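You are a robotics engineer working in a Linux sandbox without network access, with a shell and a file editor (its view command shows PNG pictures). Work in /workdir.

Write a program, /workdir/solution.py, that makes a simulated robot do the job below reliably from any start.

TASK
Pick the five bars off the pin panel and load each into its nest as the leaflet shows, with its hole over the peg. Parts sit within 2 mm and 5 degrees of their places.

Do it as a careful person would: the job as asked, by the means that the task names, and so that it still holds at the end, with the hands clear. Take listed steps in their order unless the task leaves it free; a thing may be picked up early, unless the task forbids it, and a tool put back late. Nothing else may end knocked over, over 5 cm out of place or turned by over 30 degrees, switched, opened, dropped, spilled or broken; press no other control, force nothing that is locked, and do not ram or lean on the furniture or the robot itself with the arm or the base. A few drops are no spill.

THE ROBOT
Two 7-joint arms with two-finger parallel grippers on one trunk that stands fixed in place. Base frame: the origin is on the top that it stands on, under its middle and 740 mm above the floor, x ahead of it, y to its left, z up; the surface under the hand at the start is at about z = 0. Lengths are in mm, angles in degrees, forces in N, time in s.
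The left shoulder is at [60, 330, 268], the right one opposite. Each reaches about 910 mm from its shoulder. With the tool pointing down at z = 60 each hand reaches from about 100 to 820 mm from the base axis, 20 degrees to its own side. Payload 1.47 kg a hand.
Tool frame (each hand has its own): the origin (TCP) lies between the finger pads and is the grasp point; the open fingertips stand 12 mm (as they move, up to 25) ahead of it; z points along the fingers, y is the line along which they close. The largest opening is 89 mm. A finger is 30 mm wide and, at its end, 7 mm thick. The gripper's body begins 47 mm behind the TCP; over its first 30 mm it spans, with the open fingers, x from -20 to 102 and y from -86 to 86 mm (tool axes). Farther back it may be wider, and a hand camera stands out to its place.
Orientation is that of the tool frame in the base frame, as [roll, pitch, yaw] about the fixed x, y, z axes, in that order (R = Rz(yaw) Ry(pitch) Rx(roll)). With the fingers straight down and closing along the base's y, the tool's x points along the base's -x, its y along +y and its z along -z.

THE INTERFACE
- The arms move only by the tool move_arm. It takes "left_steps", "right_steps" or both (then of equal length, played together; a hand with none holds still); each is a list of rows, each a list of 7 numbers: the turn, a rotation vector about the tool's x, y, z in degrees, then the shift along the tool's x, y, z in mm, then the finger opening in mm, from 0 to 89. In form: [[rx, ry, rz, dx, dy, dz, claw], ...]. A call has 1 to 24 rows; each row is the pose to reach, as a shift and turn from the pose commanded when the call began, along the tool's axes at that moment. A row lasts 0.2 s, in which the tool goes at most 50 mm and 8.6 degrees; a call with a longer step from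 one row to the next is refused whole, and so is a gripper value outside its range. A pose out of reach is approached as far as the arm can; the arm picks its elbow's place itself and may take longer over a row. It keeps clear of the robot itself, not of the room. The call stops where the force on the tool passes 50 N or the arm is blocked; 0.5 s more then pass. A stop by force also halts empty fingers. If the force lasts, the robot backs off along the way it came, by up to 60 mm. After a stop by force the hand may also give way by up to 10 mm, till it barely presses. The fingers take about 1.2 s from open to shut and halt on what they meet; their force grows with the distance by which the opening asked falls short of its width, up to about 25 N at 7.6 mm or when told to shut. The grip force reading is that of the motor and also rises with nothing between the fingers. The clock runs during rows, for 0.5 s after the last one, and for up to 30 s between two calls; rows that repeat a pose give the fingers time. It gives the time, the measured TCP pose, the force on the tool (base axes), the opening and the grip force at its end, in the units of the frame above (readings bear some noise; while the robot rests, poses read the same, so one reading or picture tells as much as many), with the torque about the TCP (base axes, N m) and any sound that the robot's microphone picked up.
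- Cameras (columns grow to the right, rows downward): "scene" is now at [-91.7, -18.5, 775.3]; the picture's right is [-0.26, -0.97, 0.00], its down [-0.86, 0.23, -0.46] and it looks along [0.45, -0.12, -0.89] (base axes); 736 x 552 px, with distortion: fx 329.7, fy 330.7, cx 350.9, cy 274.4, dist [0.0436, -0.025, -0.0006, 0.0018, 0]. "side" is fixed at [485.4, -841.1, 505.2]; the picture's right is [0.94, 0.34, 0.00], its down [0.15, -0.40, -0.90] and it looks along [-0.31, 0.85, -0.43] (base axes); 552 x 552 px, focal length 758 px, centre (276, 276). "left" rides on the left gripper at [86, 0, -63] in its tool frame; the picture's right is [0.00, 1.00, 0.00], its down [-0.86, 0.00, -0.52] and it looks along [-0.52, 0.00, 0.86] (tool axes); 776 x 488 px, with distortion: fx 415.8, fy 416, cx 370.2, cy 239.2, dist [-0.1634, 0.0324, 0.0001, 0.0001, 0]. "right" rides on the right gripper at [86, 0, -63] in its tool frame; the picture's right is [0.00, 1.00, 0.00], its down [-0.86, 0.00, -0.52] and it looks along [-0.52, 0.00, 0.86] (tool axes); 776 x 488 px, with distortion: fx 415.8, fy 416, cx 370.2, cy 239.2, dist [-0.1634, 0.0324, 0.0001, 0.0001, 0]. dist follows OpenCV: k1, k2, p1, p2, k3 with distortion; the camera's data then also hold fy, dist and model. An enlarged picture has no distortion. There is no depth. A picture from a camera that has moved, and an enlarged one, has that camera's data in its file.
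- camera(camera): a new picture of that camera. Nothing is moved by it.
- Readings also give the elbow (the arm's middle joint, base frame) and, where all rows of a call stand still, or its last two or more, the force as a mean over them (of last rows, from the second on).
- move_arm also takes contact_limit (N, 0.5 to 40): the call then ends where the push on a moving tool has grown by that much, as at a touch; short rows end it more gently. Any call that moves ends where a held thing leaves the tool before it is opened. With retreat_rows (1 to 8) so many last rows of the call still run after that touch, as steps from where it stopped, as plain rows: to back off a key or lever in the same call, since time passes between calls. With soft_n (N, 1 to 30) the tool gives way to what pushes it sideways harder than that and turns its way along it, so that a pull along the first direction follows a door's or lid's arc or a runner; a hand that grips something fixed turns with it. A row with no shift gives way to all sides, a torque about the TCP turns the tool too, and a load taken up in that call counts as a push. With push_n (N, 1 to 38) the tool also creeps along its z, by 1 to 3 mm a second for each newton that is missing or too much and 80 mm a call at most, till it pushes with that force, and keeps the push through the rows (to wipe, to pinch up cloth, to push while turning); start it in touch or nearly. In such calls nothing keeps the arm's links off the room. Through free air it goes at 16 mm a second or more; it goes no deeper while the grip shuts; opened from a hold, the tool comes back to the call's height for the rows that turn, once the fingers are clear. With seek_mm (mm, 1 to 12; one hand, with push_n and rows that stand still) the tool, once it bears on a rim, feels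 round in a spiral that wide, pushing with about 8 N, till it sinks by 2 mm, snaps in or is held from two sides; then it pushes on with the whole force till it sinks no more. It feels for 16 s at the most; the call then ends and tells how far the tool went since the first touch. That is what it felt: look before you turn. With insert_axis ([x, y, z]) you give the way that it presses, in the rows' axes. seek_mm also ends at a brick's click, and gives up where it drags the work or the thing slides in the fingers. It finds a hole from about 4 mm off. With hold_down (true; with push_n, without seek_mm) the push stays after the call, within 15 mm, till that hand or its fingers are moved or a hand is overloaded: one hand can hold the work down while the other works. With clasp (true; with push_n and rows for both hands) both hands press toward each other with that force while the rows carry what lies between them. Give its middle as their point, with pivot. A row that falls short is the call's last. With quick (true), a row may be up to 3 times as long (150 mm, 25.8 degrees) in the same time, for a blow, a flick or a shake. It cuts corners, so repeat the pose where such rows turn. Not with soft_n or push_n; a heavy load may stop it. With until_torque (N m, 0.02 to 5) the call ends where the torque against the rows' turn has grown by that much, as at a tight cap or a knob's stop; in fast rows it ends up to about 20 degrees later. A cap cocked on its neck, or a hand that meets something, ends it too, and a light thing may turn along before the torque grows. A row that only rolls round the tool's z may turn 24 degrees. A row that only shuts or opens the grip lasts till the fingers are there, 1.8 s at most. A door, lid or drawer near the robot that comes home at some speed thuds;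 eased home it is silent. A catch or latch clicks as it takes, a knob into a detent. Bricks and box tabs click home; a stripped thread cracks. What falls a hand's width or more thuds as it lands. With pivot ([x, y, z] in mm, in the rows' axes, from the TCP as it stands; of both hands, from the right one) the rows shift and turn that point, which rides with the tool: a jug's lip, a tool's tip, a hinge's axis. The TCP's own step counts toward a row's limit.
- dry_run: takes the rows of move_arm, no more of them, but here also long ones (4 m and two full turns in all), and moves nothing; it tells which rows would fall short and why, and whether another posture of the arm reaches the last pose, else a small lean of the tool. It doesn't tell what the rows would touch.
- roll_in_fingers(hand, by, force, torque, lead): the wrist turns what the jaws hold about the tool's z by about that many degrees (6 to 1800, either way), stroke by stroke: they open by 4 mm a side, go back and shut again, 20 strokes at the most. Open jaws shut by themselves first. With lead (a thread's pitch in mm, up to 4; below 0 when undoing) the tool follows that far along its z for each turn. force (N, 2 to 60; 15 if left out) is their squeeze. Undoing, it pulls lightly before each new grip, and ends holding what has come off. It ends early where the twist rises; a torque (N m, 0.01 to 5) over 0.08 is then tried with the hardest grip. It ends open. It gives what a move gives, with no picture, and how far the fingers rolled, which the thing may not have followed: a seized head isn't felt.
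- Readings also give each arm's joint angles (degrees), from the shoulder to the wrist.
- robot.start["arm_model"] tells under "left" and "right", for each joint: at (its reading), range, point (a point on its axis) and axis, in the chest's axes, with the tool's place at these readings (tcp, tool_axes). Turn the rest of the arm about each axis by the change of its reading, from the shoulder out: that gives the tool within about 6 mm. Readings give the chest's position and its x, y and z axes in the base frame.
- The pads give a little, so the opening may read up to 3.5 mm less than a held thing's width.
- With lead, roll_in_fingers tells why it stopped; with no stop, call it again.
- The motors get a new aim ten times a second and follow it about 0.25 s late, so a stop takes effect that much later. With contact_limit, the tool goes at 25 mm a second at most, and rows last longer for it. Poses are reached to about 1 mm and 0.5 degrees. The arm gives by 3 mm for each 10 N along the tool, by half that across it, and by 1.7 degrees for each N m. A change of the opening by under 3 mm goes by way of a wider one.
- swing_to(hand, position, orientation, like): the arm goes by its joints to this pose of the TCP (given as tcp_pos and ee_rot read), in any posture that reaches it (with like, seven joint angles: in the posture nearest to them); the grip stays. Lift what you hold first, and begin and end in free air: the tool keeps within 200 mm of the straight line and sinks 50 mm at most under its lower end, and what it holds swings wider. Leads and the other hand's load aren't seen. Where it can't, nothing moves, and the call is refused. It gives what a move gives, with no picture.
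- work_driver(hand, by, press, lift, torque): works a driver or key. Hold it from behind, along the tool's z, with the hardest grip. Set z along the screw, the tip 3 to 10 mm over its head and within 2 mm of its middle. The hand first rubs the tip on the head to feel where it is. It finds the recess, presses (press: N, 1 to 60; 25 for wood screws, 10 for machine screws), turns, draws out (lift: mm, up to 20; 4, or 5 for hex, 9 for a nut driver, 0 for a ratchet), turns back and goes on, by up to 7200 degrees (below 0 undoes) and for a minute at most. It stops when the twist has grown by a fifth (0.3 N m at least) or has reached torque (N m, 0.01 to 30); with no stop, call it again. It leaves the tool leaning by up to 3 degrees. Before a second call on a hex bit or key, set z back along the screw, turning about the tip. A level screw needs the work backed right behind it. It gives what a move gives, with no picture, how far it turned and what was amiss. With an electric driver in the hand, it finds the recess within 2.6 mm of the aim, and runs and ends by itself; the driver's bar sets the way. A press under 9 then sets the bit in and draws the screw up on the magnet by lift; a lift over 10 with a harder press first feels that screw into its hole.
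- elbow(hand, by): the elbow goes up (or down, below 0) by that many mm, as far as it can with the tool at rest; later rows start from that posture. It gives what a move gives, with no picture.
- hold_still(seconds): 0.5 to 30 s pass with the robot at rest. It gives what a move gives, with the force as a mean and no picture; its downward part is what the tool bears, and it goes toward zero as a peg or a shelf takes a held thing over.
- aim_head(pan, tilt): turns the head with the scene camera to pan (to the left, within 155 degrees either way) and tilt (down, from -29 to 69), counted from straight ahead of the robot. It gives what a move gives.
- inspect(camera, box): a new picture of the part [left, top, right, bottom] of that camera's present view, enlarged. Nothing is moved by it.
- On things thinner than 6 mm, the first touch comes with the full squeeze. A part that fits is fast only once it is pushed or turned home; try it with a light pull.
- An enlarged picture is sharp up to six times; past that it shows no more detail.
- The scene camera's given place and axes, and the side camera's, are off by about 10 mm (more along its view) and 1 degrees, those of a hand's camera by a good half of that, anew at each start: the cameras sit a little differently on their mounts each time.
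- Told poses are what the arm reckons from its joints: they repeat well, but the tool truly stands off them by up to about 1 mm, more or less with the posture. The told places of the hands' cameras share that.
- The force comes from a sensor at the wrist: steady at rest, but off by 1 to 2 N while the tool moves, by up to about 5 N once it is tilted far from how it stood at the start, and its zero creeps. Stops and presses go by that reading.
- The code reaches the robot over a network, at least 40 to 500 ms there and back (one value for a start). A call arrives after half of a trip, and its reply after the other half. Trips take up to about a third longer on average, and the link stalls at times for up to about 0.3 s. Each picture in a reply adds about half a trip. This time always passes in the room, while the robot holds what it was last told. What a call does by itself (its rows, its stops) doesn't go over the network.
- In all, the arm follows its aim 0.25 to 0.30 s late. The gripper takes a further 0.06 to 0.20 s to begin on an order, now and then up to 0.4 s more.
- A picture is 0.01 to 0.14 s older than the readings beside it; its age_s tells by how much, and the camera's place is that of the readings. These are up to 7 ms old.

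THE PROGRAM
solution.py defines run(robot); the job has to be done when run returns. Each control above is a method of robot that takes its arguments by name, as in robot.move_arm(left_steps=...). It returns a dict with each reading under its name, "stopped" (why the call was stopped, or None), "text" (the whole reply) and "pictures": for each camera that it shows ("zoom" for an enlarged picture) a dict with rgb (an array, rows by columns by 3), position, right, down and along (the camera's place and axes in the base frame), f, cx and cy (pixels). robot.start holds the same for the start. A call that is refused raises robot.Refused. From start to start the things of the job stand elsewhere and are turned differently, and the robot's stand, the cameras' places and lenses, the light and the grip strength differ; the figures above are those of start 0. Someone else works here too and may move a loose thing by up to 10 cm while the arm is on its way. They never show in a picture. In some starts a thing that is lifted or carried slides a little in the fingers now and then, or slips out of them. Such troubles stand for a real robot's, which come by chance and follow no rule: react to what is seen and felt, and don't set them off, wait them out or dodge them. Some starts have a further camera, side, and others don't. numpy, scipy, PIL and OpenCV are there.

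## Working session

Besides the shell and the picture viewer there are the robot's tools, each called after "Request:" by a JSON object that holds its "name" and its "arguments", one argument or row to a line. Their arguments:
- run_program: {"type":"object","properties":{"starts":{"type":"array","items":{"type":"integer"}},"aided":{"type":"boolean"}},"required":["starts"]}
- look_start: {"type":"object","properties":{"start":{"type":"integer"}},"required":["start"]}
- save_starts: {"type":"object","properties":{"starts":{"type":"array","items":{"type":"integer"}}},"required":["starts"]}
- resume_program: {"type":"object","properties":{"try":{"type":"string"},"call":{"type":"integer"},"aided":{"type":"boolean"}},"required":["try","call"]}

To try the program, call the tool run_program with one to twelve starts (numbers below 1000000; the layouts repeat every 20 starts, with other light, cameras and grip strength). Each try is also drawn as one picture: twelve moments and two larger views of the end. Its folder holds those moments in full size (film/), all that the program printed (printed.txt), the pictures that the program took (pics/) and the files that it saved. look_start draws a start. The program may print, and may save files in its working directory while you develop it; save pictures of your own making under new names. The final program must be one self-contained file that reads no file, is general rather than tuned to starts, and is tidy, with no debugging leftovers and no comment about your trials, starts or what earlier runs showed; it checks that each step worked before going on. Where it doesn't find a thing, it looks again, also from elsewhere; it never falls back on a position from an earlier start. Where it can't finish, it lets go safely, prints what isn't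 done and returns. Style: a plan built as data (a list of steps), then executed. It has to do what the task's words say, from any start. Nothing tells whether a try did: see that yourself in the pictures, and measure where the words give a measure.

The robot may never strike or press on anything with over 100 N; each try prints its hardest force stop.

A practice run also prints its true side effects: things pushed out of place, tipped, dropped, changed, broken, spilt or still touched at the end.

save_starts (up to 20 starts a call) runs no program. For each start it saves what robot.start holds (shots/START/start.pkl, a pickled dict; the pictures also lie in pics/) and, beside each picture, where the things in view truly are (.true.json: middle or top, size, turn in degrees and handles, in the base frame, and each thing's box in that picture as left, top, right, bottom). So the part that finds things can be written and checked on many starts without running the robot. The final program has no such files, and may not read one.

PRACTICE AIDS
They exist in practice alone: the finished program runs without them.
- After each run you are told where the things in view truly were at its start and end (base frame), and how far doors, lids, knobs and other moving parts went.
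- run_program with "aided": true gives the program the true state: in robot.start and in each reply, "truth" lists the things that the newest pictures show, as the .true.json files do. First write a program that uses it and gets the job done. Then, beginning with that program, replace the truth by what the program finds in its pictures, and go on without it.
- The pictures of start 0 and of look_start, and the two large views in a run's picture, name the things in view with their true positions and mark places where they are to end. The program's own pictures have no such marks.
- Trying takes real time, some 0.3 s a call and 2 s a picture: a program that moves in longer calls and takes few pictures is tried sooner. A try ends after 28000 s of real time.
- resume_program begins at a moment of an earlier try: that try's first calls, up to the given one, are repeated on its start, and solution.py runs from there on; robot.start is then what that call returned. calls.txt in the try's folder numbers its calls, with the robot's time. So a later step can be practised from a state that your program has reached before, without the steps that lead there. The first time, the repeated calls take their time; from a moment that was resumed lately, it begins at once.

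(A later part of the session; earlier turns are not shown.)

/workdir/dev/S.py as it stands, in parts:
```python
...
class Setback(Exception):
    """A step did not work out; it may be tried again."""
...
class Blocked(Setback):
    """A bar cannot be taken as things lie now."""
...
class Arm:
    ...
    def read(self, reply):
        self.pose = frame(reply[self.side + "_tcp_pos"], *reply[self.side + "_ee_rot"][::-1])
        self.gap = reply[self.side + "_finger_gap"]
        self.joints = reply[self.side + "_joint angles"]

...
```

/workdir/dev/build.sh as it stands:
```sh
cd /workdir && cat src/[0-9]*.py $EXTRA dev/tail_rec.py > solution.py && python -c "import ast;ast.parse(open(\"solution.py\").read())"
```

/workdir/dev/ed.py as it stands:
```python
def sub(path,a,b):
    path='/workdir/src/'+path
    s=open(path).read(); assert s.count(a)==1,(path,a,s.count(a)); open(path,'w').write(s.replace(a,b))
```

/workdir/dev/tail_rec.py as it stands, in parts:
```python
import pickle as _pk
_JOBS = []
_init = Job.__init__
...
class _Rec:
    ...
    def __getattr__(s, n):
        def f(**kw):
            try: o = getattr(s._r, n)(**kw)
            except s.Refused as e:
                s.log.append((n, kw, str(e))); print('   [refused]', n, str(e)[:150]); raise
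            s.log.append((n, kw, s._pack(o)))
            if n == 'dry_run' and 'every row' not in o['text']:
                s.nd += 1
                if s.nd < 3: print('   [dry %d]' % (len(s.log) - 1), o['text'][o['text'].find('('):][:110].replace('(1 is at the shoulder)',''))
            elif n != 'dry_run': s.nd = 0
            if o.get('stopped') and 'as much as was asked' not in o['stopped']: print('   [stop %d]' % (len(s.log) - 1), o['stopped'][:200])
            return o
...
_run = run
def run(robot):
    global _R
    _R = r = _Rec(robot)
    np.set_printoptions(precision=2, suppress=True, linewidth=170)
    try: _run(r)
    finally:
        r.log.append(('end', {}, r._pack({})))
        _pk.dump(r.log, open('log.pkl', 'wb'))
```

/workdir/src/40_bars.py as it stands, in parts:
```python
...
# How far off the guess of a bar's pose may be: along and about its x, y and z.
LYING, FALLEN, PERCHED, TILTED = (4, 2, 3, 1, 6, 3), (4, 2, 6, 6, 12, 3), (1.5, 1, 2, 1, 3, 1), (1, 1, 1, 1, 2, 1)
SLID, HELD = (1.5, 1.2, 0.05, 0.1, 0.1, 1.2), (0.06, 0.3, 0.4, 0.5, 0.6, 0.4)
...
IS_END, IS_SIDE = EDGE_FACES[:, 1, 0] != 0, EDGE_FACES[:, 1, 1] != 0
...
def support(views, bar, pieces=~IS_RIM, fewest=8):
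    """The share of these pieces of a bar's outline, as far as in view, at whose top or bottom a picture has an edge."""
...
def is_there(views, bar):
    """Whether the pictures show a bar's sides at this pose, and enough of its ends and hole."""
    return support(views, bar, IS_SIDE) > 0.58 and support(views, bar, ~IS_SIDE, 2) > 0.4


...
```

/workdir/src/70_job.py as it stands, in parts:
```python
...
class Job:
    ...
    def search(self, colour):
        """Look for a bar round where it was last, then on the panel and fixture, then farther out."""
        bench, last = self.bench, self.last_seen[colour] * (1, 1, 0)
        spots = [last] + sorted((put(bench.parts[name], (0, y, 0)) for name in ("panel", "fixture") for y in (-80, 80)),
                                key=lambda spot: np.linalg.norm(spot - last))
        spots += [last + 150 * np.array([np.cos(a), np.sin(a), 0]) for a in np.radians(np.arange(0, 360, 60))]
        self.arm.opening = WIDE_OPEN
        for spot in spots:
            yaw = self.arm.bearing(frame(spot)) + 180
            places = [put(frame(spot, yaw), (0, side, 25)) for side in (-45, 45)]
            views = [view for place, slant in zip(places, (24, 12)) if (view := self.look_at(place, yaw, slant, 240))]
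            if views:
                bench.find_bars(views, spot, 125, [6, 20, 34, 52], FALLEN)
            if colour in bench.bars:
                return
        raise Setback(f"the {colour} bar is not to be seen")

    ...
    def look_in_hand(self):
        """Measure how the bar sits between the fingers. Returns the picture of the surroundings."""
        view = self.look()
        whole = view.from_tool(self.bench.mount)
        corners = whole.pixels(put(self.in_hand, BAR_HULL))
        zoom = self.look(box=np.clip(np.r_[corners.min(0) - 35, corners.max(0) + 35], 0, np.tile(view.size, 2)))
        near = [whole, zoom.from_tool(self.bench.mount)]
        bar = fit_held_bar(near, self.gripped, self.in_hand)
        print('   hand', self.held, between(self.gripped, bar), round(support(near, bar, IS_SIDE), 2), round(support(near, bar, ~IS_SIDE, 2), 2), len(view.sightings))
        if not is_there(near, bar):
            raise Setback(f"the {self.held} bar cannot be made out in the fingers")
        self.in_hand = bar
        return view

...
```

```bash
cd /workdir; for s in 43 46; do echo == $s; grep -v '^   \(hand\|refit\|grip\|down\|\[dry\|\[refused\)' runs/014_start$s/printed.txt | uniq -c | cut -c1-170 | head -70; done
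```

```text
== 43
      1 could not measure the panel and the fixture: the marks on the panel and the fixture could not be confirmed
      1   pick blue z 34.0 tip [-7.5  0.  -7. ] lean -3 22.0 to [ 251.03 -237.     33.98]
      1 the blue bar cannot be made out in the fingers; trying again
      1   pick blue z 3.0 tip [ 1.5  0.  -2. ] lean 0 22.0 to [ 412.18 -401.15   48.94]
      1 the blue bar has shifted; trying again
      1   pick blue z 3.0 tip [ 0.   0.  -1.2] lean -3 22.0 to [ 412.18 -401.15   48.94]
      1 the blue bar cannot be made out in the fingers; trying again
      1 DROP blue [413.3, -400.2, 113.6]
      1 could not load the blue bar into nest 3: the fingers have no room at the blue bar
      1   pick black z 34.0 tip [ 0.  0. -7.] lean 0 22.0 to [ 369.77 -358.71   48.94]
      1 DROP black [239.5, -229.6, 111.7]
      1 the black bar has left the fingers; trying again
      1   pick black z 30.6 tip [-1.5  0.  -1.2] lean -3 22.0 to [ 369.77 -358.71   48.94]
      1 DROP black [232.8, -229.1, 111.6]
      1 the black bar has left the fingers; trying again
      1   pick black z 33.6 tip [-6.   0.  -1.2] lean -6 22.0 to [ 205.07 -198.11   33.98]
      1 the black bar cannot be made out in the fingers; trying again
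      1   pick black z 31.7 tip [-9.   0.  -4.5] lean 15 22.0 to [ 74.25 -74.37  33.98]
      1 the black bar is not where it was; trying again
      1 could not load the black bar into nest 2: the fingers have no room at the black bar
      1   pick steel z 27.0 tip [ 0.  0. -2.] lean 0 22.0 to [ 454.59 -443.59   48.94]
      1 DROP steel [101.9, -94.4, 112.6]
      1 the steel bar has left the fingers; trying again
      1   pick steel z 29.8 tip [-9.  0. -2.] lean 9 22.0 to [ 116.68 -116.79   33.98]
      1 the steel bar has shifted; trying again
      1   pick steel z 29.7 tip [-9.  0. -2.] lean 12 22.0 to [ 116.68 -116.79   33.98]
      1 the steel bar cannot be made out in the fingers; trying again
      1 DROP steel [126.4, -107.1, 111.9]
      1 could not load the steel bar into nest 4: the fingers have no room at the steel bar
      1   pick red z 26.9 tip [-9.   0.  -0.5] lean 6 22.0 to [ 201.53 -201.65   33.98]
      1 the red bar has shifted; trying again
      1   pick red z 27.0 tip [-10.5   0.   -0.5] lean 6 18.0 to [ 201.53 -201.65   33.98]
      1 the red bar cannot be made out in the fingers; trying again
      1   pick red z 8.9 tip [ 0.  0. -7.] lean 0 22.0 to [ 497.   -486.03   48.94]
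      1 DROP red [232.5, -113.1, 111.7]
      1 the red bar has left the fingers; trying again
      1   pick red z 3.0 tip [ 0.  0. -2.] lean 0 22.0 to [ 497.   -486.03   48.94]
      1 the red bar has shifted; trying again
      1   pick red z 3.0 tip [-1.5  0.  -2. ] lean 0 22.0 to [ 497.   -486.03   48.94]
      1 DROP red [212.9, -84.4, 111.7]
      1 the red bar has left the fingers; trying again
      1 could not load the red bar into nest 5: the fingers have no room at the red bar
      1   pick brass z 26.9 tip [-7.5  0.  -0.5] lean 6 18.0 to [ 201.53 -201.65   33.98]
      1 the brass bar cannot be made out in the fingers; trying again
      1 DROP brass [208.9, -195.0, 100.5]
      1 could not load the brass bar into nest 1: the fingers have no room at the brass bar
      1 could not load the blue bar into nest 3: the fingers have no room at the blue bar
      1 could not load the black bar into nest 2: the fingers have no room at the black bar
      1 could not load the steel bar into nest 4: the fingers have no room at the steel bar
      1 could not load the brass bar into nest 1: the fingers have no room at the brass bar
      1 could not load the red bar into nest 5: the fingers have no room at the red bar
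      1 could not load the blue bar into nest 3: the fingers have no room at the blue bar
      1 could not load the black bar into nest 2: the fingers have no room at the black bar
      1 could not load the steel bar into nest 4: the fingers have no room at the steel bar
      1 could not load the brass bar into nest 1: the fingers have no room at the brass bar
      1 could not load the red bar into nest 5: the fingers have no room at the red bar
      1 could not load the blue bar into nest 3: the fingers have no room at the blue bar
      1 could not load the black bar into nest 2: the fingers have no room at the black bar
      1 could not load the steel bar into nest 4: the fingers have no room at the steel bar
      1 could not load the brass bar into nest 1: the fingers have no room at the brass bar
      1 could not load the red bar into nest 5: the fingers have no room at the red bar
      1 NOT DONE: the blue bar is not in its nest
      1 NOT DONE: the black bar is not in its nest
      1 NOT DONE: the steel bar is not in its nest
      1 NOT DONE: the brass bar is not in its nest
      1 NOT DONE: the red bar is not in its nest
== 46
      1   pick blue z 33.9 tip [ 0.   0.  -4.5] lean -12 22.0 to [ 207.54 -374.94   48.94]
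      1 the blue bar cannot be made out in the fingers; trying again
      1   pick blue z 33.9 tip [-1.5  0.  -2. ] lean -12 22.0 to [ 207.54 -374.94   48.94]
      1 the blue bar cannot be made out in the fingers; trying again
      1   pick blue z 33.9 tip [-1.5  0.  -4.5] lean -12 22.0 to [ 207.54 -374.94   48.94]
      1 the blue bar cannot be made out in the fingers; trying again
      1   pick blue z 33.9 tip [-1.5  0.  -2. ] lean -12 22.0 to [ 207.54 -374.94   48.94]
      1 the blue bar cannot be made out in the fingers; trying again
      1 DROP blue [213.2, -145.4, 98.2]
      1   pick blue z 26.9 tip [ 0.  0. -2.] lean 0 22.0 to [204.8  -84.99  34.  ]
      1 the blue bar cannot be made out in the fingers; trying again
      1   pick blue z 3.0 tip [ 0.  0. -2.] lean 0 22.0 to [204.8  -84.99  34.  ]
      1 DROP blue [253.0, -68.4, 111.9]
      1 the blue bar has left the fingers; trying again
      1   pick blue z 2.9 tip [-1.5  0.  -2. ] lean 0 22.0 to [209.8 -85.   34. ]
      1 the blue bar cannot be made out in the fingers; trying again
      1   pick blue z 3.0 tip [ 0.  0. -2.] lean 0 22.0 to [204.8  -84.99  34.  ]
      1 the blue bar cannot be made out in the fingers; trying again
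      1 could not load the blue bar into nest 3: it failed too often
      1   pick steel z 33.9 tip [ 0.  0. -7.] lean -9 22.0 to [ 207.48 -434.94   48.94]
      1 DROP steel [201.3, 35.0, 112.2]
      1 the steel bar has left the fingers; trying again
      1   pick steel z 36.8 tip [ 0.  0. -7.] lean -9 22.0 to [ 207.48 -434.94   48.94]
      1 DROP steel [206.5, -215.1, 349.7]
      1 the steel bar has left the fingers; trying again
      1 could not load the steel bar into nest 4: the fingers have no room at the steel bar
      1   pick black z 32.4 tip [10.5  0.  -2. ] lean 0 22.0 to [199.93  95.01  34.  ]
      1   pick black z 34.0 tip [ 0.   0.  -4.5] lean -15 22.0 to [ 207.59 -314.94   48.94]
      1 DROP black [210.7, -205.1, 112.0]
      1 the black bar has left the fingers; trying again
      1 the black bar is not to be seen; trying again
      1 could not load the black bar into nest 2: the fingers have no room at the black bar
      1   pick red z 26.9 tip [ 1.5  0.  -2. ] lean 0 18.0 to [ 207.43 -494.94   48.94]
      1 the red bar cannot be made out in the fingers; trying again
      1 DROP red [209.6, -494.2, 114.3]
      1   pick red z 54.3 tip [-6.  0. -2.] lean -6 22.0 to [ 204.75 -144.99   34.  ]
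      1 DROP red [211.9, -499.5, 111.8]
      1 the red bar has left the fingers; trying again
      1 could not load the red bar into nest 5: the fingers have no room at the red bar
      1   pick brass z 26.9 tip [-10.5   0.   -2. ] lean 0 22.0 to [199.88  35.01  34.  ]
      1 the brass bar cannot be made out in the fingers; trying again
      1   pick brass z 3.0 tip [-1.5  0.  -2. ] lean 0 22.0 to [209.88  35.    34.  ]
      1 the brass bar cannot be made out in the fingers; trying again
      1 DROP brass [283.3, 34.8, 111.9]
      1   pick brass z 34.0 tip [-6.   0.  -4.5] lean -6 22.0 to [204.88  35.01  34.  ]
      1 the brass bar cannot be made out in the fingers; trying again
      1 DROP brass [273.1, 35.1, 112.2]
      1 could not load the brass bar into nest 1: the fingers have no room at the brass bar
      1 could not load the red bar into nest 5: the fingers have no room at the red bar
      1 could not load the brass bar into nest 1: the fingers have no room at the brass bar
      1 could not load the black bar into nest 2: the fingers have no room at the black bar
      1   pick blue z 3.0 tip [ 0.  0. -2.] lean 0 22.0 to [204.84 -24.99  34.  ]
      1 the blue bar cannot be made out in the fingers; trying again
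      1   pick blue z 3.0 tip [ 0.  0. -2.] lean 0 22.0 to [204.84 -24.99  34.  ]
      1 the blue bar cannot be made out in the fingers; trying again
      1   pick blue z 3.0 tip [ 0.  0. -2.] lean 0 22.0 to [204.84 -24.99  34.  ]
      1 the blue bar cannot be made out in the fingers; trying again
      1   pick blue z 3.0 tip [ 0.  0. -2.] lean 0 22.0 to [204.84 -24.99  34.  ]
      1 the blue bar cannot be made out in the fingers; trying again
      1   pick blue z 3.0 tip [ 0.  0. -2.] lean 0 22.0 to [204.84 -24.99  34.  ]
      1 the blue bar cannot be made out in the fingers; trying again
      1   pick blue z 3.0 tip [ 0.  0. -2.] lean 0 22.0 to [204.84 -24.99  34.  ]
      1 the blue bar cannot be made out in the fingers; trying again
      1   pick blue z 3.0 tip [ 0.  0. -2.] lean 0 22.0 to [204.84 -24.99  34.  ]
      1 the blue bar cannot be made out in the fingers; trying again
      1   pick blue z 3.0 tip [ 0.  0. -2.] lean 0 22.0 to [204.84 -24.99  34.  ]
      1 the blue bar cannot be made out in the fingers; trying again
      1 could not load the blue bar into nest 3: it failed too often
      1 could not load the steel bar into nest 4: the fingers have no room at the steel bar
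      1 could not load the red bar into nest 5: the fingers have no room at the red bar
```

```bash
cd /workdir/dev; python - <<'E'
from ed import sub
sub('70_job.py','''        if not is_there(near, bar):
''','''        if support(near, bar, ~IS_SIDE, 2) < 0.4:
''')
sub('70_job.py','''raise Setback(f"the {colour} bar is not to be seen")''','''raise Blocked(f"the {colour} bar is not to be seen")''')
sub('40_bars.py','''LYING, FALLEN, PERCHED, TILTED = (4, 2, 3, 1, 6, 3), (4, 2, 6, 6, 12, 3), (1.5, 1, 2, 1, 3, 1), (1, 1, 1, 1, 2, 1)''','''LYING, FALLEN, TILTED = (4, 2, 3, 1, 6, 3), (4, 2, 6, 6, 12, 3), (1, 1, 1, 1, 2, 1)''')
s=open('tail_rec.py').read()
s=s.replace("""        def f(**kw):
""","""        def f(**kw):
            if len(s.log) > MAX_CALLS: raise SystemExit('dev: too many calls')
""").replace("_JOBS = []","_JOBS = []; MAX_CALLS = globals().get('MAX_CALLS', 900)")
s=s.replace("    try: _run(r)\n","    try: _run(r)\n    except SystemExit as e: print(e)\n")
open('tail_rec.py','w').write(s)
E
wc -l ../runs/013*/calls.txt ../runs/014*/calls.txt; cat t10.py; cat det.py; cd ..; sh dev/build.sh
```

```text
   511 ../runs/013_start1/calls.txt
   368 ../runs/013_start13/calls.txt
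   615 ../runs/013_start22/calls.txt
   366 ../runs/013_start24/calls.txt
   471 ../runs/013_start27/calls.txt
   409 ../runs/013_start30/calls.txt
   229 ../runs/013_start35/calls.txt
   356 ../runs/013_start6/calls.txt
  3096 ../runs/014_start40/calls.txt
  3700 ../runs/014_start41/calls.txt
   634 ../runs/014_start43/calls.txt
  4504 ../runs/014_start44/calls.txt
  1725 ../runs/014_start46/calls.txt
  2726 ../runs/014_start53/calls.txt
 19710 total
from rep import *
from t9 import tpose,crop
import glob,os,time
runs=sys.argv[1:] or [os.path.basename(r) for r in sorted(glob.glob('/workdir/runs/009_*'))]
for r in runs:
    b,vs,log=views(r); s=int(r.split('start')[1]); TT=truth(s); T={n:tpose(x) for n,x in TT.items() if n!='leaflet'}
    P=b.parts['panel']
    vv=[v for v in vs.values() if v.kind=='camera' and v.pose[2,3]<330 and v.shows(P[:3,3][None]+[0,0,30])[0]]
    allv=[v for v in vs.values() if v.kind=='camera']
    g=sorted([g for v in vv for g in bar_guesses(v,put(P,(0,0,34)),170)],key=lambda g:-g[0])
    done=[]; print(r); L=put(P,PANEL.light)
    white=np.median(np.concatenate([v.colours(L)[v.shows(L)] for v in vv]),axis=0)
    for sc,p in g:
        if any(np.all(np.abs(local(q,p[:3,3])[:2])<(40,9)) for q in done): continue
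        if len(done)>=7: break
        p=settle_bar(vv,p,(4,2,3,1,6,3)); done.append(p)
        n=min(T,key=lambda n:np.linalg.norm((T[n]-p)[:2,3])); d=between(T[n],p); ok=np.hypot(*d[:2])<6
        m=colour_misfits(allv,plane(p@frame((0,0,3)),21,2,1.),white); m=sorted(m.items(),key=lambda x:x[1])[:2]
        print(f'  {n if ok else "--":6s}{sc:.1f}',d if ok else '',TT[n]['tilt'],f'sup {support(vv,p):.2f} hole {hole_evidence(vv,p):.1f}',*[f'{a} {x:.2f}' for a,x in m])
from rep import *
def detections(run):
    log=get_log(run); had={}; cams=[]; out=[]; held=None
    for k,(n,kw,o) in enumerate(log):
        if isinstance(o,str) or 'bench' not in o: continue
        bars=o['bench']['bars']
        for c,b in bars.items():
            if c not in had and held!=c and k>45: out.append((k,c,b,cams[-2:]))
        had=bars; held=o['bench']['held']
        if n=='camera': cams.append(k)
    return out
def show(v,bar,R=90,sc=2,g=0.7):
    c=np.rint(v.pixels(bar[:3,3])).astype(int); off=c-R
    im=cv2.getRectSubPix(v.rgb,(2*R+1,2*R+1),tuple(map(float,c)))[...,::-1]
    im=cv2.resize((255*(im/255)**g).astype(np.uint8),None,fx=sc,fy=sc,interpolation=cv2.INTER_CUBIC)
    for p in (v.pixels(put(bar,EDGE_POINTS[edge_weights(v,bar)>0].reshape(-1,3)))-off+0.5)*sc-0.5: cv2.circle(im,tuple(np.rint(p).astype(int)),0,(0,255,0),-1)
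    return im
if __name__=='__main__':
    run=sys.argv[1]; D=detections(run); b,vs,log=views(run,{k for d in D for k in d[3]}); ims=[]
    for k,c,bar,ks in D:
        vv=[vs[j] for j in ks if j in vs]
        print(k,c,bar[:3,3],np.degrees(np.arcsin(bar[2,:2])),round(heading(bar)),'sup %.2f %.2f %.2f hole %.1f'%(support(vv,bar),support(vv,bar,IS_SIDE),support(vv,bar,~IS_SIDE),hole_evidence(vv,bar)))
        ims.append(np.vstack([show(v,bar,80,1.5) for v in vv]))
    ims=ims[-7:]
    cv2.imwrite('a.png',np.hstack(ims))
```

```bash
cd /workdir; sed -i "s/'MAX_CALLS', 900/'MAX_CALLS', 1200/" dev/tail_rec.py; sh dev/build.sh
```

```text
(no output)
```

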